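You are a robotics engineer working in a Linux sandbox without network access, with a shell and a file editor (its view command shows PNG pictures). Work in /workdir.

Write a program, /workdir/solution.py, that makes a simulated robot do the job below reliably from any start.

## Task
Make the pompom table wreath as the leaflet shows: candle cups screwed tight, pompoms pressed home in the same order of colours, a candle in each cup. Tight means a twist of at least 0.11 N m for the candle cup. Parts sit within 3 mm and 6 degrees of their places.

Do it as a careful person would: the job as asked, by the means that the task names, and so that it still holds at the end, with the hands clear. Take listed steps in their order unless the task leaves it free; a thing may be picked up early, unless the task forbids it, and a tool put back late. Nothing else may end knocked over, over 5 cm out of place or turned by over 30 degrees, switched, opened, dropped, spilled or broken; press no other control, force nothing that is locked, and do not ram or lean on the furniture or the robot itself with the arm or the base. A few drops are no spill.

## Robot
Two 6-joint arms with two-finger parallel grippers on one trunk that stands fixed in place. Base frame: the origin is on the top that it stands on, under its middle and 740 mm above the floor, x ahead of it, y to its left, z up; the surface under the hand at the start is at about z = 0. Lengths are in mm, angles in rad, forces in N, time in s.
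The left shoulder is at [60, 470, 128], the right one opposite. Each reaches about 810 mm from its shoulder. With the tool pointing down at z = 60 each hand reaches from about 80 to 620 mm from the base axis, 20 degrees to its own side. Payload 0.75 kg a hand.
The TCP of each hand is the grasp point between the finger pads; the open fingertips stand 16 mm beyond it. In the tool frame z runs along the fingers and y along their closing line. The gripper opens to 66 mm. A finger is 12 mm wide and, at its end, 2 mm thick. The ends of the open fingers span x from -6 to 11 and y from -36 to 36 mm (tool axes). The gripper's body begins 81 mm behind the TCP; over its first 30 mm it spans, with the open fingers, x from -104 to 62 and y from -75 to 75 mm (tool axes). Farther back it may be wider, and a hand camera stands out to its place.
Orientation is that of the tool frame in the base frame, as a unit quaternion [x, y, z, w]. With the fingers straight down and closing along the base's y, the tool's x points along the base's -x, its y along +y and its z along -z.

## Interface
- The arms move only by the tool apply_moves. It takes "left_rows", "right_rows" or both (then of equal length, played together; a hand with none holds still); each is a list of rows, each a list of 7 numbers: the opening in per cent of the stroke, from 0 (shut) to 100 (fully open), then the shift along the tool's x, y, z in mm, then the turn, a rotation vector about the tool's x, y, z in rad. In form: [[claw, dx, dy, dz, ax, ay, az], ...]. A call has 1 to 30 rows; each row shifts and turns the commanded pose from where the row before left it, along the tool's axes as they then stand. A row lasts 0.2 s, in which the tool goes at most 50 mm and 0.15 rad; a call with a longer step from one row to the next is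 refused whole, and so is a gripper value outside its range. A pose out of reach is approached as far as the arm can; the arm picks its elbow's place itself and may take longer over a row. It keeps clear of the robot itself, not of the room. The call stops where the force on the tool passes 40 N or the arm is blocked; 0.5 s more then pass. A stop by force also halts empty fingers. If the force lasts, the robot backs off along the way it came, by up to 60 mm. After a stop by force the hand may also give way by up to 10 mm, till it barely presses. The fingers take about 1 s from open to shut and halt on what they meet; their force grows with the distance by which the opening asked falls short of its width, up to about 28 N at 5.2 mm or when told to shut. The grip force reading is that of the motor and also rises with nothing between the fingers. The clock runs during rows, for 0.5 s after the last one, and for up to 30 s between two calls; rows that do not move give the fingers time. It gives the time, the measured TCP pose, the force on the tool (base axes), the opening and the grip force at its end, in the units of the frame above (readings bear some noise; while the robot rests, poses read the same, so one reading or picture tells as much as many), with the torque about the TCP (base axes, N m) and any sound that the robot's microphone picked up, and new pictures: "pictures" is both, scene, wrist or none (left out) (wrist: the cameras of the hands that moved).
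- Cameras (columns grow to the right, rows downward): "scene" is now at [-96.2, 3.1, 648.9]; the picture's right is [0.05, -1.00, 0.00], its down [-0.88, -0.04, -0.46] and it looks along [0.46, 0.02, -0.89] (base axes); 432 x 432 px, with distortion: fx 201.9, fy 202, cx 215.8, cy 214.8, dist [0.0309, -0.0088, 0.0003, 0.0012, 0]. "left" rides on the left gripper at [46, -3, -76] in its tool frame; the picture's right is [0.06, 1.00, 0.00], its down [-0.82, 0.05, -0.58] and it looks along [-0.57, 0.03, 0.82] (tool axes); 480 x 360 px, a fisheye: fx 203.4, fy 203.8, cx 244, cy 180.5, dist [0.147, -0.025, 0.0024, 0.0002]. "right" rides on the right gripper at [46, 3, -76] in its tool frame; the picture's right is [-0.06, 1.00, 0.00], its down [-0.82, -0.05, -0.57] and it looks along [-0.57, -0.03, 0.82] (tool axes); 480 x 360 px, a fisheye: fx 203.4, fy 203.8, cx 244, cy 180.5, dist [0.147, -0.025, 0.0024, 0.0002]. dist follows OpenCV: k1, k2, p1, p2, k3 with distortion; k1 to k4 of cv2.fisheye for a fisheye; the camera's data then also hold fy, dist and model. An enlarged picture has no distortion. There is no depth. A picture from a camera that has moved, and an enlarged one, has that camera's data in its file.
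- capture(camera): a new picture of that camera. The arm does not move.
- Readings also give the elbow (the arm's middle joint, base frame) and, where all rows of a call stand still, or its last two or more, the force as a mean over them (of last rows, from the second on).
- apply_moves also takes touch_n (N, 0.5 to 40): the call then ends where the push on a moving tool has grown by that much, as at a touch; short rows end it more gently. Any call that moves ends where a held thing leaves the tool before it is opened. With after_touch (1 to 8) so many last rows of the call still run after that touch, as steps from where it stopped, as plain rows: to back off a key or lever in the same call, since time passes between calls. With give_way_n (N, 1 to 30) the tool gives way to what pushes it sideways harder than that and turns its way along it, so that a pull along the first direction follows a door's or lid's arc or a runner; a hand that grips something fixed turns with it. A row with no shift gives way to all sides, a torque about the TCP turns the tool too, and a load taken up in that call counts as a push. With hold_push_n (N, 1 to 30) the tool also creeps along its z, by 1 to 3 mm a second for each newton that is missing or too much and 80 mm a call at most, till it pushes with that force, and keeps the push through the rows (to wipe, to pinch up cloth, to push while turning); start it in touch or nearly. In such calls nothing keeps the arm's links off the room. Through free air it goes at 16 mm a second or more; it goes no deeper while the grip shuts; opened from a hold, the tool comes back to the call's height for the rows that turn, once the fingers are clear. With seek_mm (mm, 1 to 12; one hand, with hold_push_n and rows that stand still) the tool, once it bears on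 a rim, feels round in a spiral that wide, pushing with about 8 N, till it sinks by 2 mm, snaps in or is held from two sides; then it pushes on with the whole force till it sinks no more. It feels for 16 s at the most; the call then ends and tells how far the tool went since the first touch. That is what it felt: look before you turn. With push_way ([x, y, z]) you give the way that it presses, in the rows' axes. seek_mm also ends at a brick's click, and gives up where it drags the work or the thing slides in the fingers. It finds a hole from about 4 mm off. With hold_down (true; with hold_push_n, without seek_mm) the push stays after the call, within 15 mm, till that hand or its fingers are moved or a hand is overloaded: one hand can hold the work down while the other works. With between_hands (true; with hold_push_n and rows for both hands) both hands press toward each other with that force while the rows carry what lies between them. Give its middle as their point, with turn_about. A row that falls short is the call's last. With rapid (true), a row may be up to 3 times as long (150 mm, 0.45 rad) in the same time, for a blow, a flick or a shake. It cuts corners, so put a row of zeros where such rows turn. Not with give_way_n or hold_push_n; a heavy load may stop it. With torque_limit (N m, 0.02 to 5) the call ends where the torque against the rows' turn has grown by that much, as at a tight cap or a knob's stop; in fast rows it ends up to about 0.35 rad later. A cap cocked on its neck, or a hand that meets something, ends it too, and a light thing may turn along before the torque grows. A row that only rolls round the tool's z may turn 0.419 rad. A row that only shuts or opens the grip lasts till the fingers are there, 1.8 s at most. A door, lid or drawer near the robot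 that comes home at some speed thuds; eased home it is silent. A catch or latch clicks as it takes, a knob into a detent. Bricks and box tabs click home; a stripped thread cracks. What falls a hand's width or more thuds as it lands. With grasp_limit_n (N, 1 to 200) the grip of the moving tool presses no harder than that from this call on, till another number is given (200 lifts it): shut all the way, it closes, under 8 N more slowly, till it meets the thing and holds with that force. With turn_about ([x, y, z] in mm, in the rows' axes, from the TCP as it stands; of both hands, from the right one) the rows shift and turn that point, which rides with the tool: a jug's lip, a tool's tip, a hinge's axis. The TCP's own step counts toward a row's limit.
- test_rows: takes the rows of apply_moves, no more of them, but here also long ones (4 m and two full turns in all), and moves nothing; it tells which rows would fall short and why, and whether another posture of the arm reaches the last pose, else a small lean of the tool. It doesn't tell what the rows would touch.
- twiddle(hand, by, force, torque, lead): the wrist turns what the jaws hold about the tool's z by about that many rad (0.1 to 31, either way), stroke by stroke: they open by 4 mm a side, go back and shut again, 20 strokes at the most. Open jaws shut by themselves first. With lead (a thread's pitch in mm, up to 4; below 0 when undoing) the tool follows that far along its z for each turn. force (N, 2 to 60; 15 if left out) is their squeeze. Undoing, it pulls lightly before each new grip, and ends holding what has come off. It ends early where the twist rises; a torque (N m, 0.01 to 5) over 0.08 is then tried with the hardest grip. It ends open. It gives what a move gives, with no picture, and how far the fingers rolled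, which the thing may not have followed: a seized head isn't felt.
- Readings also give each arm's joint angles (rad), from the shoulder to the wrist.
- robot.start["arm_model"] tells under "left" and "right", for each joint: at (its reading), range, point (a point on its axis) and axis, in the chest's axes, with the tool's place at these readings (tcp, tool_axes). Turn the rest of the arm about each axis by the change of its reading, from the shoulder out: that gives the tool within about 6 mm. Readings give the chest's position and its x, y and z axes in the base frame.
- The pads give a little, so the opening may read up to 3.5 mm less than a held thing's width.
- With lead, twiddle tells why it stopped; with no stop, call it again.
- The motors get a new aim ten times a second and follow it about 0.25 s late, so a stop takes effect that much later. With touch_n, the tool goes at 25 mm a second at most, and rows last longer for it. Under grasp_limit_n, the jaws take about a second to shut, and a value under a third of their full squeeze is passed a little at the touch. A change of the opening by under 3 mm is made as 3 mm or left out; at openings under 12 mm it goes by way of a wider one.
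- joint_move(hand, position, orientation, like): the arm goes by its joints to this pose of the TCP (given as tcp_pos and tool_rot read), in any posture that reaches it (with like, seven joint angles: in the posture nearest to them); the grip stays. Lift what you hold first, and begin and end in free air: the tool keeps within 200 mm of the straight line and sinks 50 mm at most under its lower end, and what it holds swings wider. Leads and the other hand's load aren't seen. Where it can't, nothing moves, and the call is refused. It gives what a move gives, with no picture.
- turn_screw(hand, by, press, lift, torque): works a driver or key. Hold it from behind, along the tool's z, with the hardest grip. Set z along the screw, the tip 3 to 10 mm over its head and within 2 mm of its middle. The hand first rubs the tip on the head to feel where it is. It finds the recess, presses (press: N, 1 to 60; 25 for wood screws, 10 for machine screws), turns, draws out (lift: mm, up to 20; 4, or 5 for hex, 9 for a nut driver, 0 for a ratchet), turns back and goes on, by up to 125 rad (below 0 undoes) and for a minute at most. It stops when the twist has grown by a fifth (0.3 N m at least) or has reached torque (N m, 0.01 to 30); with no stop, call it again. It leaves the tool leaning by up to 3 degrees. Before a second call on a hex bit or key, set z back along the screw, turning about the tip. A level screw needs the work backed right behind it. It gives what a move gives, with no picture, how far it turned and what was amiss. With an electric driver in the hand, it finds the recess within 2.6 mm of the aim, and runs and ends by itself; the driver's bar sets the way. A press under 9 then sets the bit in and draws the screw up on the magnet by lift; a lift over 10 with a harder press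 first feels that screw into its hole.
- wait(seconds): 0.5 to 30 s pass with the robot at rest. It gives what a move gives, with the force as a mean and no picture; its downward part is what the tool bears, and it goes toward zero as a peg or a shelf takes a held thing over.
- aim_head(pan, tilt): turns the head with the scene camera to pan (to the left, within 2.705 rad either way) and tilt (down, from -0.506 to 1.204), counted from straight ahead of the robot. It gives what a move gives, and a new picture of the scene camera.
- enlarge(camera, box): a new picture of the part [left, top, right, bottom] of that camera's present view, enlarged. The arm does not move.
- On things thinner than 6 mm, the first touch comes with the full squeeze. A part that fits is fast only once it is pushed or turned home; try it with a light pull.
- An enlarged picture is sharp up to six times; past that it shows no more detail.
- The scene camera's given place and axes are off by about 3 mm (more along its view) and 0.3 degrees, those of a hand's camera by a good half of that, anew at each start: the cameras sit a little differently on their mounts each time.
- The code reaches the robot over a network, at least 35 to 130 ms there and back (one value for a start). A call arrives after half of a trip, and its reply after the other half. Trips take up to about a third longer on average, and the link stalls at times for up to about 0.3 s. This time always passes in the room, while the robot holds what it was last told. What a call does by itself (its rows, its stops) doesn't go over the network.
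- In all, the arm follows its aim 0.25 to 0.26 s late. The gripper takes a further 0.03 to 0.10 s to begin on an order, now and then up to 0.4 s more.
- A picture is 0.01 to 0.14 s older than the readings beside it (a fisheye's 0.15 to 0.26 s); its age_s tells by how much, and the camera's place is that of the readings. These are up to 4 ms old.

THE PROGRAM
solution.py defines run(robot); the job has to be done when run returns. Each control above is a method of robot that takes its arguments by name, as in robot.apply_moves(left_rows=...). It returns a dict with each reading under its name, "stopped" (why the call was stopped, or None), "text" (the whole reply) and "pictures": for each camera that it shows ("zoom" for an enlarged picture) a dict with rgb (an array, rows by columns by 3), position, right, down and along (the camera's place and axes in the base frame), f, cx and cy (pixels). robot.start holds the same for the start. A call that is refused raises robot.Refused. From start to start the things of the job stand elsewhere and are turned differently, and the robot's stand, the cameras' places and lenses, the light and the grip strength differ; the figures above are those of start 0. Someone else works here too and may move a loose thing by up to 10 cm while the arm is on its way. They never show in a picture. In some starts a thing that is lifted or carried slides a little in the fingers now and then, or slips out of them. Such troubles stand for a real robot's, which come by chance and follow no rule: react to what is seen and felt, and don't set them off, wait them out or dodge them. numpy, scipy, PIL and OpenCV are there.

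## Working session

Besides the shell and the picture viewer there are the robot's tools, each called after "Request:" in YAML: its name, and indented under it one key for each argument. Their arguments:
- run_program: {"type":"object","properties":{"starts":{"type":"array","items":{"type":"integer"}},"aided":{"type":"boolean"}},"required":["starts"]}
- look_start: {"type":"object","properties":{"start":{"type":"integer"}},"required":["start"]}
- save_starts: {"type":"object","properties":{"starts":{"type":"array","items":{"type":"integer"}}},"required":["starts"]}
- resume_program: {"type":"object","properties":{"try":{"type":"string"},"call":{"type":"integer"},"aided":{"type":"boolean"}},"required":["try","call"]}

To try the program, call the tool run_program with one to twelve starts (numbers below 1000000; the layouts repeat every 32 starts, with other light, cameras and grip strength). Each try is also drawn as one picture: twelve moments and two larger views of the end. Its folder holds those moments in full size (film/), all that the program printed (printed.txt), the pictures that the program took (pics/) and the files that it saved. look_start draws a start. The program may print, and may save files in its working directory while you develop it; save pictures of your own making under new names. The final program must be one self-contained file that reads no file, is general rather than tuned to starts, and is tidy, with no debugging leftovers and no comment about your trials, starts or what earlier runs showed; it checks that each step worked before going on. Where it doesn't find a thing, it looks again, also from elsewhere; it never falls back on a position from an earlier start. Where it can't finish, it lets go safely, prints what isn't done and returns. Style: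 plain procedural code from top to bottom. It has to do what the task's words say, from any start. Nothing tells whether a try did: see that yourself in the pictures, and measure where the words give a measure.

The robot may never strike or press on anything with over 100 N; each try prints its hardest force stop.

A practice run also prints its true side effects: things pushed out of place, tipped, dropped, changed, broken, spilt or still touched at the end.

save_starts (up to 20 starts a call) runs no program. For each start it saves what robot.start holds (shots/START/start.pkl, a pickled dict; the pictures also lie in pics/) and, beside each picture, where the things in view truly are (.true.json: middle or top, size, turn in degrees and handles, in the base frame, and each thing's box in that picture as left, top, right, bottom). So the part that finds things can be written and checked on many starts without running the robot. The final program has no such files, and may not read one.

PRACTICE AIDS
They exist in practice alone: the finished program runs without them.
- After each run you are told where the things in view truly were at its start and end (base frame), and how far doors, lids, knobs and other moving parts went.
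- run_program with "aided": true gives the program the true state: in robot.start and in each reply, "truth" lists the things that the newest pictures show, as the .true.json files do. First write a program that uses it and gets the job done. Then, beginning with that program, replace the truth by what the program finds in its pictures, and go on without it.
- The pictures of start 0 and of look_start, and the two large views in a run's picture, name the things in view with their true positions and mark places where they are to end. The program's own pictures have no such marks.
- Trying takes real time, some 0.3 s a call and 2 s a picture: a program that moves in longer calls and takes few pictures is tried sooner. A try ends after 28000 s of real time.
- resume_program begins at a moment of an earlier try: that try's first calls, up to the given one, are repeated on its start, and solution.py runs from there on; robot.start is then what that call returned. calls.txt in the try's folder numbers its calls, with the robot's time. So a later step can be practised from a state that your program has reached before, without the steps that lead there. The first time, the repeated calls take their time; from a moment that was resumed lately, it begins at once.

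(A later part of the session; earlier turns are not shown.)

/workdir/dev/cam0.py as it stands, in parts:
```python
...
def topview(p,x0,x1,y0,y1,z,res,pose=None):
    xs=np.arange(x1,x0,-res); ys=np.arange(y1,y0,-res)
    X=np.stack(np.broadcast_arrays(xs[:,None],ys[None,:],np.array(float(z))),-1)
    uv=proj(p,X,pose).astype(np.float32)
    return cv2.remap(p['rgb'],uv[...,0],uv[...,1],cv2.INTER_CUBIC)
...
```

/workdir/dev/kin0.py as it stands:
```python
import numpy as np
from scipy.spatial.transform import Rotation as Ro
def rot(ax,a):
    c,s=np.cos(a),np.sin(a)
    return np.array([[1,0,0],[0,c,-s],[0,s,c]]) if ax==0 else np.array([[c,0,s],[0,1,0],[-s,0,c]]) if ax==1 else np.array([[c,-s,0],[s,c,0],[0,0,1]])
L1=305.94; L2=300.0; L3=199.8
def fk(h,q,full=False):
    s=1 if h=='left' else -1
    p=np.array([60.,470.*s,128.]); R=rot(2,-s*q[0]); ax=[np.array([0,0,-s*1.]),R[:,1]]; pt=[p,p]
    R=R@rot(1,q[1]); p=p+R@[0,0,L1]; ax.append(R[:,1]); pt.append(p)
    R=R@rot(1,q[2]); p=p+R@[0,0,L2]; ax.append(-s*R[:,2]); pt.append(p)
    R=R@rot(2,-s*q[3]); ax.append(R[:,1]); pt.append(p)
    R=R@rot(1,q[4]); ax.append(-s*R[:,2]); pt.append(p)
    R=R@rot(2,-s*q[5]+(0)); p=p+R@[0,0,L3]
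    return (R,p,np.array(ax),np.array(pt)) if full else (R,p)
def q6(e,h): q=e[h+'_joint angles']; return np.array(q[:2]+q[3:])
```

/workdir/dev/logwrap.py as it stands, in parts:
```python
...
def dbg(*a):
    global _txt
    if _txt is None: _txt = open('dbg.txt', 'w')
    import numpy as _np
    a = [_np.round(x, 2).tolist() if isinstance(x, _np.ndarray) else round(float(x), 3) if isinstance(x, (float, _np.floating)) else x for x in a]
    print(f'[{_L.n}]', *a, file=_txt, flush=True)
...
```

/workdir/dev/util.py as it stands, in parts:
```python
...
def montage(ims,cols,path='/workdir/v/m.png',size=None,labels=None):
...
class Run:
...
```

```bash
cd /workdir; sed -i 's/p=p+R@\[0,0,L1\]/p=p+R@[60,0,300]/' dev/kin0.py; cat > /tmp/a.py <<'EOF'
import sys; sys.path.insert(0,'/workdir/dev')
from util import *; from kin0 import *
from scipy.optimize import least_squares
np.set_printoptions(precision=2,suppress=True,linewidth=200)
D=pickle.load(open('/workdir/dev/ba.pkl','rb'))
print(np.array([fk(c,q6(e,c))[1]-e[c+'_tcp_pos'] for n,c,Rr,tr,Rt,tt,e in D[1]]).mean(0),np.array([fk(c,q6(e,c))[1]-e[c+'_tcp_pos'] for n,c,Rr,tr,Rt,tt,e in D[1]]).std(0))
def grav(h,q):
    R,p,ax,pt=fk(h,q,True); ms=[(0.8,(pt[1]+pt[2])/2,1),(0.7,(pt[2]+pt[3])/2,2),(0.9,pt[3]+R[:,2]*85,5)]
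    return np.array([sum(m*9.81*np.cross(c-pt[j],[0,0,-1])@ax[j]/1000 for m,c,k in ms if k>=j) for j in range(6)])
for s in D:
  for h in ('left','right'):
    V=[v for v in D[s] if v[1]==h]
    for mode in (0,1):
      def res(x,pr=True):
        o=[]
        for n,c,Rr,tr,Rt,tt,e in V:
            q=q6(e,c); R0,p0=fk(c,q); g=grav(c,q)
            dq=x[:6]/57.3+mode*g*np.r_[0,x[12],x[13],0,x[14],0]/57.3
            R1,p1=fk(c,q+dq); dR=R1@R0.T; Rc=dR@Rr; tc=dR@(tr-p0)+p1+R1@x[6:9]+[0,0,x[15]]
            Rc=Rc@Ro.from_rotvec(x[9:12]/57.3).as_matrix()
            # compare at a point 150 mm along the view
            o.append(np.r_[np.degrees(Ro.from_matrix(Rt@Rc.T).as_rotvec())*3,(tt+Rt@[0,-60,180])-(tc+Rc@[0,-60,180])])
        o=np.array(o)
        return np.r_[o.ravel(),x[6:9]/3,x[9:12]/.4,x[12:15]/2,x[15]/3] if pr else o
      r=least_squares(res,np.zeros(16),loss='soft_l1'); o=res(r.x,False)
      print(s,h,mode,'dq',r.x[:6],'ct',r.x[6:9],'cr',r.x[9:12],'k',r.x[12:],'| rms deg',o[:,:3].std(0)/3,'mm',o[:,3:].std(0))
EOF
python3 /tmp/a.py
```

```text
[ 0.27  0.12 -0.38] [0.26 0.39 0.47]
0 left 0 dq [ 1.39 -0.2  -0.01 -2.53 -1.13 -0.32] ct [1.38 0.65 0.1 ] cr [-0.18 -0.01 -0.03] k [0.   0.   0.   0.59] | rms deg [0.11 0.15 0.05] mm [0.41 0.71 0.47]
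0 left 1 dq [ 1.36 -0.27  0.82 -2.51 -1.16 -0.34] ct [ 1.34  0.57 -0.52] cr [-0.17 -0.   -0.02] k [ 0.01 -0.22 -0.26  0.12] | rms deg [0.13 0.12 0.05] mm [0.44 0.65 0.45]
0 right 0 dq [ 1.1   0.63 -0.54 -2.47 -0.13  4.19] ct [-1.7  -0.25 -1.17] cr [-0.14 -0.16 -0.11] k [0.   0.   0.   0.38] | rms deg [0.08 0.08 0.06] mm [0.24 0.31 0.33]
0 right 1 dq [ 1.12  0.88 -0.96 -2.5  -0.05  4.21] ct [-1.67 -0.38 -0.88] cr [-0.14 -0.13 -0.08] k [-0.03  0.09  0.31  0.59] | rms deg [0.06 0.09 0.06] mm [0.25 0.27 0.29]
1 left 0 dq [-0.49 -0.42  0.31  1.31 -0.22 -4.1 ] ct [-1.97  1.44  1.84] cr [-0.12 -0.03 -0.05] k [ 0.   0.   0.  -0.6] | rms deg [0.09 0.09 0.06] mm [0.28 0.46 0.31]
1 left 1 dq [-0.52 -0.49  0.7   1.34 -0.26 -4.13] ct [-2.04  1.35  0.9 ] cr [-0.11 -0.02 -0.03] k [ 0.01 -0.09 -0.5  -1.26] | rms deg [0.11 0.07 0.06] mm [0.27 0.31 0.28]
1 right 0 dq [ 0.42  2.06 -1.77 -3.8   2.37  0.62] ct [-0.09 -0.93 -2.31] cr [ 0.04 -0.14 -0.08] k [0.   0.   0.   6.42] | rms deg [0.12 0.13 0.08] mm [0.53 1.14 1.45]
1 right 1 dq [ 0.47  3.93 -1.43 -3.86  2.54  0.67] ct [ 0.21 -1.42 -1.82] cr [-0.02 -0.06 -0.01] k [-0.21 -0.18  0.11  7.27] | rms deg [0.21 0.14 0.08] mm [0.46 1.08 0.49]
6 left 0 dq [ 0.65  0.68 -0.68 -2.04  0.39  0.24] ct [-0.54  0.73  0.12] cr [0.02 0.17 0.1 ] k [ 0.    0.    0.   -0.99] | rms deg [0.11 0.1  0.06] mm [0.22 0.21 0.54]
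6 left 1 dq [ 0.68  1.07 -0.91 -2.06  0.41  0.27] ct [-0.5   0.84  0.51] cr [0.   0.15 0.09] k [-0.05  0.05  0.11 -0.51] | rms deg [0.1  0.13 0.06] mm [0.2  0.18 0.26]
6 right 0 dq [-1.3  -1.01  0.35  3.68  0.09 -1.78] ct [-0.67  1.19  1.27] cr [-0.11  0.16  0.09] k [ 0.    0.    0.   -3.44] | rms deg [0.11 0.1  0.1 ] mm [0.42 0.39 0.75]
6 right 1 dq [-1.35 -1.9   0.84  3.76 -0.11 -1.84] ct [-0.82  1.57  0.82] cr [-0.09  0.08  0.03] k [ 0.1  -0.06 -0.48 -3.8 ] | rms deg [0.12 0.06 0.1 ] mm [0.43 0.36 0.41]
```

```bash
cd /workdir; cat >> dev/kin0.py <<'EOF'
def jac(h,q):
    R,p,ax,pt=fk(h,q,True); return R,p,np.r_[np.cross(ax,p-pt).T,ax.T]
def iknum(h,R,p,q):
    q=np.array(q,float)
    for _ in range(20):
        R1,p1,J=jac(h,q); e=np.r_[p-p1,Ro.from_matrix(R@R1.T).as_rotvec()]; q=q+np.linalg.solve(J,e)
        if np.abs(e).max()<1e-6: break
    return q
def qread(e,h):
    q0=q6(e,h); R=Ro.from_quat(e[h+'_tool_rot']).as_matrix(); R1,p1,J=jac(h,q0)
    err=np.r_[e[h+'_tcp_pos']-p1,Ro.from_matrix(R@R1.T).as_rotvec()]; w=np.r_[[1/.1]*3,[1/.0006]*3]
    return q0+np.linalg.lstsq(np.r_[J*w[:,None],np.eye(6)/.0006],np.r_[err*w,np.zeros(6)],rcond=None)[0]
def grav(h,q):
    R,p,ax,pt=fk(h,q,True); ms=[(0.8,(pt[1]+pt[2])/2,1),(0.7,(pt[2]+pt[3])/2,2),(0.9,pt[3]+R[:,2]*85,5)]
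    return np.array([sum(m*9.81*np.cross(c-pt[j],[0,0,-1])@ax[j]/1000 for m,c,k in ms if k>=j) for j in range(6)])
EOF
cat > /tmp/a.py <<'EOF'
import sys; sys.path.insert(0,'/workdir/dev')
from util import *; from kin0 import *
np.set_printoptions(precision=1,suppress=True,linewidth=200)
for s in (0,1,6):
  R=Run(f'005_start{s}')
  for h in ('left','right'):
    rows=[]; prev=None
    for n,name,kw,e,t in R.log:
        if name=='joint_move' and kw['hand']==h:
            e2=R.by.get(n+1); 
            qc=iknum(h,Ro.from_quat(kw['orientation']).as_matrix(),np.array(kw['position']),q6(e,h))
            if prev is not None and e2 and e2[1]=='apply_moves':
                q=qread(e2[3],h); rows.append((1000*(q-qc),np.sign(qc-prev),grav(h,q),1000*(qc-prev),1000*(q-qread(e,h))))
            prev=qc
    out=[]
    for j in range(6):
        A=np.array([[1,r[1][j],r[2][j]] for r in rows if abs(r[3][j])>40]); b=np.array([r[0][j] for r in rows if abs(r[3][j])>40])
        if j in(0,5): A=A[:,:2]
        elif j in (1,2,3,4): A=A[:,1:]
        x=np.linalg.lstsq(A,b,rcond=None)[0]; out.append(f'j{j} {x} sd{(A@x-b).std():.1f}')
    print(s,h,' | '.join(out))
    if s==1 and h=='left':
        for r in rows: print('   err',r[0],'move',r[3].round(),'creep',r[4],'g',r[2])
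EOF
python3 /tmp/a.py
```

```text
0 left j0 [ 0.3 -3.1] sd2.4 | j1 [-11.3   2.8] sd1.3 | j2 [-7.8  2.3] sd2.4 | j3 [-2.1 28. ] sd1.5 | j4 [-0.3 18. ] sd2.8 | j5 [-0.3 -5.6] sd2.1
0 right j0 [ 0.6 -4.1] sd1.6 | j1 [-11.3   2.9] sd1.4 | j2 [-4.6  1.9] sd3.4 | j3 [-2.7 19.2] sd1.9 | j4 [ 2.9 36.1] sd1.9 | j5 [-1.4 -6.4] sd1.9
1 left j0 [ 0.9 -3.8] sd2.8 | j1 [-12.4   2.9] sd2.0 | j2 [-7.6  2.3] sd2.8 | j3 [-3.2 14.6] sd2.9 | j4 [-4.1  2.7] sd2.5 | j5 [-0.2 -6.6] sd3.0
   err [-4.6 15.  11.7 -0.4 -6.4 -4.5] move [ 158.  806. -974.  -23.  150.  153.] creep [ 0.1  0.1  3.5 -1.1 -6.5 -0. ] g [ 0.   8.3  3.6  0.  -0.   0. ]
   err [ 4.  37.7 -0.3 -1.7  4.2  7. ] move [  -23.  -185.   416.    25.  -219. -1295.] creep [-0.9 -0.4  0.9  0.3 -0.7 -1.4] g [ 0.   7.7  3.7 -0.  -0.  -0. ]
   err [ -7.   25.5  -1.6   8.6   8.2 -13.7] move [ 169. -511.  892. -383. -799. 1164.] creep [ 0.2 -1.9  2.3 -1.6 -1.6  0.6] g [0.  5.  3.7 0.2 0.3 0. ]
   err [ 7.2  8.  16.8 -7.6 -2.9  3.8] move [ -64.  520. -838.  395.  806. -549.] creep [-0.1  2.9 -4.5 -0.   1.8 -0. ] g [ 0.   7.6  3.6 -0.  -0.1 -0. ]
   err [ 3.  29.7  1.4 -0.7  4.8 -4.9] move [-137. -285.  279.   13.  -46.  931.] creep [-0.3 -0.5  1.4  0.2 -0.5  0.8] g [ 0.   6.3  3.6 -0.  -0.  -0. ]
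   err [-2.3 23.7  1.6 -2.5  4.5 11.3] move [   99.  -304.   543.   -55.  -630. -1074.] creep [ 0.  -0.8  1.5 -0.2 -2.  -2.1] g [0.  4.7 3.8 0.  0.3 0. ]
   err [ 5.9  7.  19.1 -6.  -4.1  3.4] move [ -108.   480.  -797.    79.   672. -1216.] creep [ 0.   1.3 -2.2 -0.1  2.5  0.1] g [ 0.   7.1  3.7 -0.   0.  -0. ]
   err [ 4.4 10.6 10.2 -0.5  5.7  7.7] move [ 145.  119. -130.  -20.   25. -130.] creep [-0.1  0.7 -1.6 -1.4  0.2  0.8] g [ 0.   7.7  3.7 -0.  -0.   0. ]
   err [  3.2  32.1  -1.1   1.4   8.1 -10.7] move [-130. -329.  595.   -2. -671. 1204.] creep [-0.3 -0.9  1.   1.3 -1.7  1.5] g [ 0.   6.4  3.9 -0.   0.3  0. ]
   err [ 1.7  6.7 19.1  2.3 -4.8 -5.1] move [ -37.  240. -482.   29.  683. 1199.] creep [-1.4  1.3 -1.8  1.3  1.1 -0.7] g [ 0.   7.2  3.6 -0.  -0.  -0. ]
   err [-3.5 32.6  2.8 -2.8  0.4  5.3] move [  205.   -47.    60.     7.  -118. -1819.] creep [ 0.2 -0.7  0.6 -0.1 -0.6 -0.7] g [ 0.   7.2  3.7 -0.   0.  -0. ]
   err [-4.3 27.2  5.1  3.9 -0.5 -4.6] move [ 142. -233.  511. -500. -686. 1479.] creep [ 0.1 -1.1  1.6 -1.4 -2.3  2.7] g [ 0.   6.1  3.9  0.2  0.3 -0. ]
   err [ 4.4  6.1 17.5 -1.3 -4.  -5.3] move [-108.  238. -468.  333.  681.  463.] creep [-0.3  1.2 -1.8  1.5  1.7  0.8] g [0.  7.1 3.7 0.1 0.  0. ]
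   err [-2.9 33.6 -1.1 -0.1  1.4 -5.3] move [  15. -103.  100.  -38.   37.  320.] creep [ 0.8 -2.   3.1 -0.9  0.3  0.4] g [ 0.   6.7  3.6  0.1 -0.  -0. ]
1 right j0 [ 0.1 -2.8] sd1.4 | j1 [-14.1   2.6] sd3.5 | j2 [-9.3  2.8] sd5.9 | j3 [-2.1 11.5] sd1.9 | j4 [ -4.3 -16.9] sd4.8 | j5 [-0.3 -5.3] sd2.2
6 left j0 [ 0.9 -3.6] sd2.9 | j1 [-10.7   2.9] sd2.7 | j2 [-6.8  2. ] sd4.2 | j3 [-0.5  6.7] sd2.3 | j4 [ 1.2 19.3] sd3.1 | j5 [ 0.2 -6.1] sd2.9
6 right j0 [ 0.  -3.6] sd1.6 | j1 [-12.4   2.8] sd1.3 | j2 [-5.  2.] sd2.7 | j3 [-2.6  4.1] sd1.7 | j4 [-0.7  0.6] sd2.3 | j5 [-1.8 -4.7] sd1.9
```

```bash
cd /workdir; cat > dev/e3.py <<'EOF'
def run(robot):
    np.set_printoptions(precision=1,suppress=True,linewidth=200)
    h='left'
    R=Ro.from_quat([0,1,0,0]).as_matrix(); p=np.array([400.,110,120])
    r=robot.joint_move(hand=h,position=p.tolist(),orientation=[0,1,0,0])
    qc=iknum(h,R,p,q6(r,h)); q0=qc.copy()
    def step(dq,n=1,hold=0):
        nonlocal qc
        rows=[]
        for i in range(n):
            R0,p0=fk(h,qc); qc=qc+np.array(dq)/n; R1,p1=fk(h,qc)
            rows.append([100,*(R0.T@(p1-p0)),*Ro.from_matrix(R0.T@R1).as_rotvec()])
        r=robot.apply_moves(left_rows=[[float(x) for x in w] for w in rows]+[[100,0,0,0,0,0,0]]*hold)
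        q=qread(r,h); dbg('cmd',1000*(qc-q0),'q',1000*(q-q0),'e',1000*(q-qc))
    step(np.zeros(6),1,2)
    u=np.array([1,1,1,1,1,1])/1000
    for i in range(10): step(u*1.5)
    for i in range(22): step(-u*np.array([1,2,1.5,1,1,1]))
    dbg('big steps')
    for k in (30,-30,30,10,5,5,-30,-10,-5,-5,40,-40): step(u*k,3); step(u*0,1)
    dbg('dither')
    for k in (5,-5,3,-3,8,-8,2,2,2):
        rows=[]; d=np.array([4,12,8,3,4,6])/1000; base=qc+u*k
        for a in (2,-1.6,1.3,-1.1,0.9,-0.7,0.5,0):
            R0,p0=fk(h,qc); qc=base+a*d; R1,p1=fk(h,qc)
            rows.append([100,*(R0.T@(p1-p0)),*Ro.from_matrix(R0.T@R1).as_rotvec()]); rows.append([100,0,0,0,0,0,0])
        r=robot.apply_moves(left_rows=[[float(x) for x in w] for w in rows])
        q=qread(r,h); dbg('cmd',1000*(qc-q0),'q',1000*(q-q0),'e',1000*(q-qc))
EOF
cat dev/kin0.py dev/e3.py dev/logwrap.py > solution.py
```

```text
(no output)
```

Request:
run_program:
  starts: [1]

```text
start 1: the program ran to its end; ended at 86 s after 67 calls; force stops 0; side effects: none; picture: runs/006_start1/film.png
truly, at the start (base frame, mm): battery candle middle [294.0, 385.0, 72.0], turned -90.0 degrees; battery candle middle [394.0, 385.0, 72.0], turned -90.0 degrees; battery candle middle [294.0, -345.0, 72.0], turned -90.0 degrees; battery candle middle [394.0, -345.0, 72.0], turned -90.0 degrees; candle cup middle [488.0, 429.0, 25.0], turned 118.0 degrees; candle cup middle [504.0, 225.0, 25.0], turned -90.0 degrees; candle cup middle [499.0, -163.0, 25.0], turned 173.0 degrees; candle cup middle [541.0, -254.0, 25.0], turned 81.0 degrees; wreath pompom middle [208.0, 360.0, 31.0], turned -79.0 degrees; wreath pompom middle [129.0, -243.0, 18.0], turned -57.0 degrees; wreath pompom middle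 [233.0, 210.0, 30.0], turned -60.0 degrees; wreath pompom middle [344.0, -185.0, 42.0], turned -90.0 degrees; wreath pompom middle [419.0, 225.0, 42.0], turned -90.0 degrees; wreath pompom middle [481.0, -343.0, 31.0], turned -138.0 degrees; wreath pompom middle [482.0, 307.0, 31.0], turned 178.0 degrees; wreath pompom middle [120.0, -145.0, 18.0], turned 63.0 degrees
truly, at the end (base frame, mm): battery candle middle [294.0, 385.0, 72.0], turned -90.0 degrees; battery candle middle [394.0, 385.0, 72.0], turned -90.0 degrees; battery candle middle [294.0, -345.0, 72.0], turned -90.0 degrees; battery candle middle [394.0, -345.0, 72.0], turned -90.0 degrees; candle cup middle [488.0, 429.0, 25.0], turned 118.0 degrees; candle cup middle [504.0, 225.0, 25.0], turned -90.0 degrees; candle cup middle [499.0, -163.0, 25.0], turned 173.0 degrees; candle cup middle [541.0, -254.0, 25.0], turned 81.0 degrees; wreath pompom middle [208.0, 360.0, 31.0], turned -79.0 degrees; wreath pompom middle [129.0, -243.0, 18.0], turned -57.0 degrees; wreath pompom middle [233.0, 210.0, 30.0], turned -60.0 degrees; wreath pompom middle [344.0, -185.0, 42.0], turned -90.0 degrees; wreath pompom middle [419.0, 225.0, 42.0], turned -90.0 degrees; wreath pompom middle [481.0, -343.0, 31.0], turned -138.0 degrees; wreath pompom middle [482.0, 307.0, 31.0], turned 178.0 degrees; wreath pompom middle [120.0, -145.0, 18.0], turned 63.0 degrees
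```

```bash
cd /workdir; d=$(ls -d runs/*/ | tail -1); python3 - <<EOF
import re
for l in open('$d/dbg.txt'):
    v=[float(x) for x in re.findall(r'-?\d+\.\d+',l)]
    print(' '.join(f'{x:5.1f}' for x in v[6:12]),' | e',' '.join(f'{x:5.1f}' for x in v[12:]), '| c0 %.0f'%v[0]) if len(v)==18 else print(l.strip())
EOF
```

```text
  0.4  11.2   9.7  -2.1   8.2  -3.6  | e   0.4  11.2   9.7  -2.1   8.2  -3.6 | c0 0
  0.3  11.6   9.6  -0.4   0.9  -0.3  | e  -1.2  10.1   8.1  -1.9  -0.6  -1.8 | c0 2
  0.5  12.0   9.6   1.4   1.7  -0.3  | e  -2.5   9.0   6.6  -1.6  -1.3  -3.3 | c0 3
  0.4  12.0  15.5   1.5   1.1   1.6  | e  -4.1   7.5  11.0  -3.0  -3.4  -2.9 | c0 4
  0.6  14.3  15.9   5.5   8.2   2.4  | e  -5.4   8.3   9.9  -0.5   2.2  -3.6 | c0 6
  3.1  15.8  16.1   4.8   8.4   5.7  | e  -4.4   8.3   8.6  -2.7   0.9  -1.8 | c0 8
  3.4  21.2  15.9   8.3   9.5   5.6  | e  -5.6  12.2   6.9  -0.7   0.5  -3.4 | c0 9
  5.3  21.4  15.7   8.9   9.9   6.0  | e  -5.2  10.8   5.2  -1.6  -0.6  -4.5 | c0 10
  7.3  21.1  19.6   8.5   7.9   8.0  | e  -4.7   9.1   7.6  -3.5  -4.1  -4.0 | c0 12
  7.8  22.7  19.4  13.7  13.6   7.9  | e  -5.8   9.2   5.9   0.1   0.1  -5.6 | c0 14
 10.6  22.7  28.2  13.7   8.6  10.2  | e  -4.4   7.7  13.2  -1.4  -6.4  -4.8 | c0 15
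 10.9  22.6  28.4  13.1  11.1  10.4  | e  -3.1   9.6  14.9  -0.9  -2.9  -3.5 | c0 14
 11.1  23.1  25.0  13.2  15.4  10.6  | e  -1.9  12.1  13.0   0.2   2.4  -2.4 | c0 13
 11.3  23.2  21.4  15.6  13.5  10.5  | e  -0.7  14.2  10.9   3.6   1.5  -1.5 | c0 12
 11.2  24.4  11.6  13.8  20.6  10.6  | e   0.2  17.4   2.6   2.8   9.6  -0.4 | c0 11
 11.5  24.5  11.4   6.2  15.4  11.3  | e   1.5  19.5   3.9  -3.8   5.4   1.3 | c0 10
 11.5  24.7  11.7   8.2  11.7  10.2  | e   2.5  21.7   5.7  -0.8   2.7   1.2 | c0 9
 11.1  24.7  11.2   8.3   7.6  10.9  | e   3.1  23.7   6.7   0.3  -0.4   2.9 | c0 8
 11.0  24.5  11.6   8.2   6.6  10.9  | e   4.0  25.5   8.6   1.2  -0.4   3.9 | c0 7
 10.8  24.5  11.3   7.2   6.6   8.9  | e   4.8  27.5   9.8   1.2   0.6   2.9 | c0 6
 10.6  23.7   7.7   7.1  11.3   8.8  | e   5.6  28.7   7.7   2.1   6.3   3.8 | c0 5
 10.4  23.6   4.0   4.6   3.4   7.9  | e   6.5  30.6   5.5   0.6  -0.6   3.9 | c0 4
  8.3  23.4   4.5   5.2   5.9   5.8  | e   5.3  32.5   7.5   2.2   2.9   2.8 | c0 3
  6.3  23.2   3.6   3.5  -1.0   3.4  | e   4.3  34.2   8.2   1.5  -3.0   1.4 | c0 2
  4.4  23.2   3.0   2.6   1.9   1.5  | e   3.4  36.2   9.1   1.6   0.9   0.5 | c0 1
  4.2  23.2   2.7   1.9   2.5   1.5  | e   4.2  38.2  10.2   1.9   2.5   1.5 | c0 -0
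  1.1  22.5   0.4   3.4   4.8  -1.7  | e   2.1  39.5   9.4   4.4   5.8  -0.7 | c0 -1
  0.9  20.9  -1.6  -3.5   2.8  -2.3  | e   2.9  39.9   8.9  -1.5   4.8  -0.3 | c0 -2
 -0.0  15.7  -1.8  -1.3   0.3  -3.9  | e   3.0  36.7  10.2   1.7   3.3  -0.9 | c0 -3
 -2.0  15.8  -8.7  -1.6   3.7  -5.9  | e   2.0  38.8   4.8   2.4   7.7  -1.9 | c0 -4
 -1.6  12.5  -8.2  -2.3  -3.3  -5.6  | e   3.4  37.5   6.8   2.7   1.7  -0.6 | c0 -5
 -2.0   9.2  -7.6  -1.8  -8.9  -7.9  | e   4.0  36.2   8.9   4.2  -2.9  -1.9 | c0 -6
 -4.3   5.6  -6.9  -2.7 -10.8  -9.4  | e   2.7  34.6  11.1   4.3  -3.8  -2.4 | c0 -7
[34] big steps
 18.6  10.7  14.2  16.2  17.9  13.7  | e  -4.4   9.7   2.2  -6.8  -5.1  -9.3 | c0 23
 18.9  10.7  16.2  16.9  18.2  13.8  | e  -4.0   9.7   4.2  -6.2  -4.8  -9.2 | c0 23
 -4.6   5.0   1.9  -2.6  -5.9  -2.1  | e   2.4  34.0  19.9   4.4   1.1   4.9 | c0 -7
 -4.9   4.6   0.9  -2.0  -5.9  -2.3  | e   2.1  33.6  18.9   5.0   1.1   4.7 | c0 -7
 16.9   4.8  24.6  22.3  14.1  18.3  | e  -6.1   3.8  12.6  -0.7  -8.9  -4.7 | c0 23
 16.8   4.8  27.3  23.0  13.9  18.2  | e  -6.2   3.8  15.3   0.0  -9.1  -4.8 | c0 23
 27.7  18.0  29.9  30.3  27.1  31.1  | e  -5.3   7.0   7.9  -2.7  -6.0  -1.9 | c0 33
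 27.6  18.0  30.1  30.2  27.0  31.1  | e  -5.4   7.0   8.1  -2.8  -6.0  -1.9 | c0 33
 34.8  20.2  35.9  36.5  32.0  37.7  | e  -3.2   4.2   8.9  -1.5  -6.0  -0.3 | c0 38
 34.7  21.0  35.7  37.4  32.6  36.5  | e  -3.3   5.0   8.7  -0.6  -5.4  -1.4 | c0 38
 37.2  26.2  40.9  40.1  37.8  40.1  | e  -5.8   5.2   8.9  -2.9  -5.2  -2.9 | c0 43
 37.4  26.4  41.5  40.3  38.3  40.2  | e  -5.6   5.4   9.4  -2.7  -4.7  -2.8 | c0 43
 15.5  28.2   9.5  17.0  15.8  12.5  | e   2.5  37.2   7.5   4.0   2.8  -0.5 | c0 13
 15.0  27.9   9.1  17.8  15.4  11.2  | e   2.0  36.9   7.1   4.8   2.4  -1.8 | c0 13
  8.4  21.3   3.5   2.3   6.2   3.6  | e   5.5  40.3  11.5  -0.7   3.2   0.6 | c0 3
  6.9  21.6   0.6   2.1   6.1   0.8  | e   3.9  40.6   8.6  -0.9   3.1  -2.2 | c0 3
  0.6  13.8  -5.4   1.1   3.9  -3.8  | e   2.6  37.8   7.6   3.1   5.9  -1.8 | c0 -2
 -0.1  13.9  -6.2   0.3   4.2  -6.0  | e   1.9  37.9   6.8   2.3   6.2  -4.0 | c0 -2
 -5.6   8.7  -6.6  -4.3  -4.1 -11.0  | e   1.4  37.7  11.4   2.7   2.9  -4.0 | c0 -7
 -5.8   7.8  -6.1  -3.7  -4.6 -11.1  | e   1.2  36.8  11.9   3.3   2.4  -4.1 | c0 -7
 26.1  19.6  26.7  31.9  26.6  27.2  | e  -6.9   8.6   4.7  -1.1  -6.4  -5.8 | c0 33
 26.6  20.2  27.3  31.2  26.7  27.5  | e  -6.4   9.2   5.3  -1.8  -6.3  -5.5 | c0 33
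 -4.6  10.4   0.8  -3.8 -11.4  -6.0  | e   2.4  39.4  18.8   3.2  -4.4   1.0 | c0 -7
 -4.8  10.4  -0.8  -4.3 -11.1  -7.1  | e   2.2  39.4  17.2   2.7  -4.1  -0.1 | c0 -7
[58] dither
 -0.3   5.7  -4.7  -0.7  -7.6  -2.1  | e   1.7  29.7   8.3   1.3  -5.6  -0.1 | c0 -2
 -9.1 -10.7  -4.9  -6.2  -4.5 -10.6  | e  -2.1  18.3  13.1   0.8   2.5  -3.6 | c0 -7
 -2.0  -4.5 -15.1  -3.9  -3.3  -3.7  | e   2.0  21.5  -0.1   0.1   0.7   0.3 | c0 -4
 -9.3  -5.9  -9.4  -4.9  -9.1 -10.8  | e  -2.3  23.1   8.6   2.1  -2.1  -3.8 | c0 -7
 -1.4  -6.6   8.9   2.3  -4.2  -3.8  | e  -2.4  14.4  18.9   1.3  -5.2  -4.8 | c0 1
 -9.7  -3.6  -5.3  -5.7 -10.2 -12.9  | e  -2.6  25.4  12.7   1.4  -3.1  -5.9 | c0 -7
 -7.2  -6.9   2.8  -4.9  -9.7  -9.8  | e  -2.2  20.1  18.8   0.1  -4.7  -4.8 | c0 -5
 -5.5  -9.9  -0.7  -1.7  -4.1  -7.6  | e  -2.5  15.1  13.3   1.3  -1.1  -4.6 | c0 -3
 -3.7   6.3  -8.2   1.1   2.5  -7.9  | e  -2.7  29.3   3.8   2.1   3.5  -6.9 | c0 -1
[67] real time 96.625
```

```bash
cd /workdir
cat > /tmp/a.py <<'EOF'
import sys; sys.path.insert(0,'/workdir/dev')
from util import *; from cam0 import *
ims=[];lab=[]
for i in (1,10,12,13,17,20,27,31):
    s=pickle.load(open(f'/workdir/shots/{i}/start.pkl','rb')); p=s['pictures']['scene']
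    im=topview(p,-50,750,-750,750,9,2.0)
    for x in range(0,751,100): cv2.line(im,(0,int((750-x)/2)),(12,int((750-x)/2)),(255,0,0))
    ims.append(im); lab.append(i)
montage(ims,2,labels=lab)
print({(tuple(s['chest position']),str(s['chest axes'])) for s in [pickle.load(open(f'/workdir/shots/{i}/start.pkl','rb')) for i in range(32)]})
EOF
python3 /tmp/a.py
```

```text
{((-0.0, 0.2, 128.0), '[[1.0, 0.0, 0.0], [0.0, 1.0, 0.0], [0.0, 0.0, 1.0]]'), ((0.0, -0.0, 127.8), '[[1.0, 0.0004, 0.0], [-0.0004, 1.0, 0.0], [0.0, 0.0, 1.0]]'), ((-0.2, -0.1, 128.0), '[[1.0, 0.0, 0.0], [0.0, 1.0, 0.0], [0.0, 0.0, 1.0]]'), ((0.0, -0.1, 128.2), '[[1.0, 0.0, 0.0], [0.0, 1.0, 0.0], [0.0, 0.0, 1.0]]'), ((0.1, 0.1, 127.9), '[[1.0, 0.0, 0.0], [0.0, 1.0, 0.0], [0.0, 0.0, 1.0]]'), ((0.1, -0.0, 128.1), '[[1.0, 0.0, 0.0], [0.0, 1.0, 0.0], [0.0, 0.0, 1.0]]'), ((-0.1, 0.0, 128.0), '[[1.0, 0.0, 0.0], [0.0, 1.0, 0.0], [0.0, 0.0, 1.0]]'), ((-0.0, 0.1, 128.1), '[[1.0, 0.0, 0.0], [0.0, 1.0, 0.0], [0.0, 0.0, 1.0]]'), ((0.1, -0.0, 128.0), '[[1.0, 0.0004, 0.0], [-0.0004, 1.0, 0.0], [0.0, 0.0, 1.0]]'), ((0.2, 0.1, 128.0), '[[1.0, 0.0004, 0.0], [-0.0004, 1.0, 0.0], [0.0, 0.0, 1.0]]'), ((0.2, -0.1, 127.9), '[[1.0, 0.0, 0.0], [0.0, 1.0, 0.0], [0.0, 0.0, 1.0]]'), ((0.2, 0.1, 128.0), '[[1.0, 0.0, 0.0], [0.0, 1.0, 0.0], [0.0, 0.0, 1.0]]'), ((0.1, 0.0, 128.0), '[[1.0, 0.0, 0.0], [0.0, 1.0, 0.0], [0.0, 0.0, 1.0]]'), ((-0.1, -0.1, 128.2), '[[1.0, 0.0, 0.0], [0.0, 1.0, 0.0], [0.0, 0.0, 1.0]]'), ((0.0, -0.1, 128.1), '[[1.0, 0.0, 0.0], [0.0, 1.0, 0.0], [0.0, 0.0, 1.0]]'), ((-0.0, -0.2, 128.0), '[[1.0, 0.0, 0.0], [0.0, 1.0, 0.0], [0.0, 0.0, 1.0]]'), ((-0.1, -0.1, 128.0), '[[1.0, 0.0, 0.0], [0.0, 1.0, 0.0], [0.0, 0.0, 1.0]]'), ((-0.1, 0.1, 128.0), '[[1.0, 0.0, 0.0], [0.0, 1.0, 0.0], [0.0, 0.0, 1.0]]'), ((-0.0, -0.0, 128.0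), '[[1.0, 0.0, 0.0], [0.0, 1.0, 0.0], [0.0, 0.0, 1.0]]'), ((0.1, -0.1, 128.1), '[[1.0, 0.0, 0.0], [0.0, 1.0, 0.0], [0.0, 0.0, 1.0]]'), ((0.1, 0.1, 128.0), '[[1.0, 0.0004, 0.0], [-0.0004, 1.0, 0.0], [0.0, 0.0, 1.0]]'), ((-0.0, 0.1, 128.3), '[[1.0, 0.0, 0.0], [0.0, 1.0, 0.0], [0.0, 0.0, 1.0]]'), ((-0.0, -0.1, 127.8), '[[1.0, 0.0, 0.0], [0.0, 1.0, 0.0], [0.0, 0.0, 1.0]]'), ((0.1, -0.0, 127.9), '[[1.0, 0.0, 0.0], [0.0, 1.0, 0.0], [0.0, 0.0, 1.0]]'), ((-0.1, -0.1, 127.9), '[[1.0, 0.0004, 0.0], [-0.0004, 1.0, 0.0], [0.0, 0.0, 1.0]]'), ((-0.1, 0.1, 127.9), '[[1.0, 0.0, 0.0], [0.0, 1.0, 0.0], [0.0, 0.0, 1.0]]'), ((-0.0, 0.2, 128.0), '[[1.0, 0.0004, 0.0], [-0.0004, 1.0, 0.0], [0.0, 0.0, 1.0]]'), ((0.1, -0.1, 128.0), '[[1.0, 0.0004, 0.0], [-0.0004, 1.0, 0.0], [0.0, 0.0, 1.0]]')}
```

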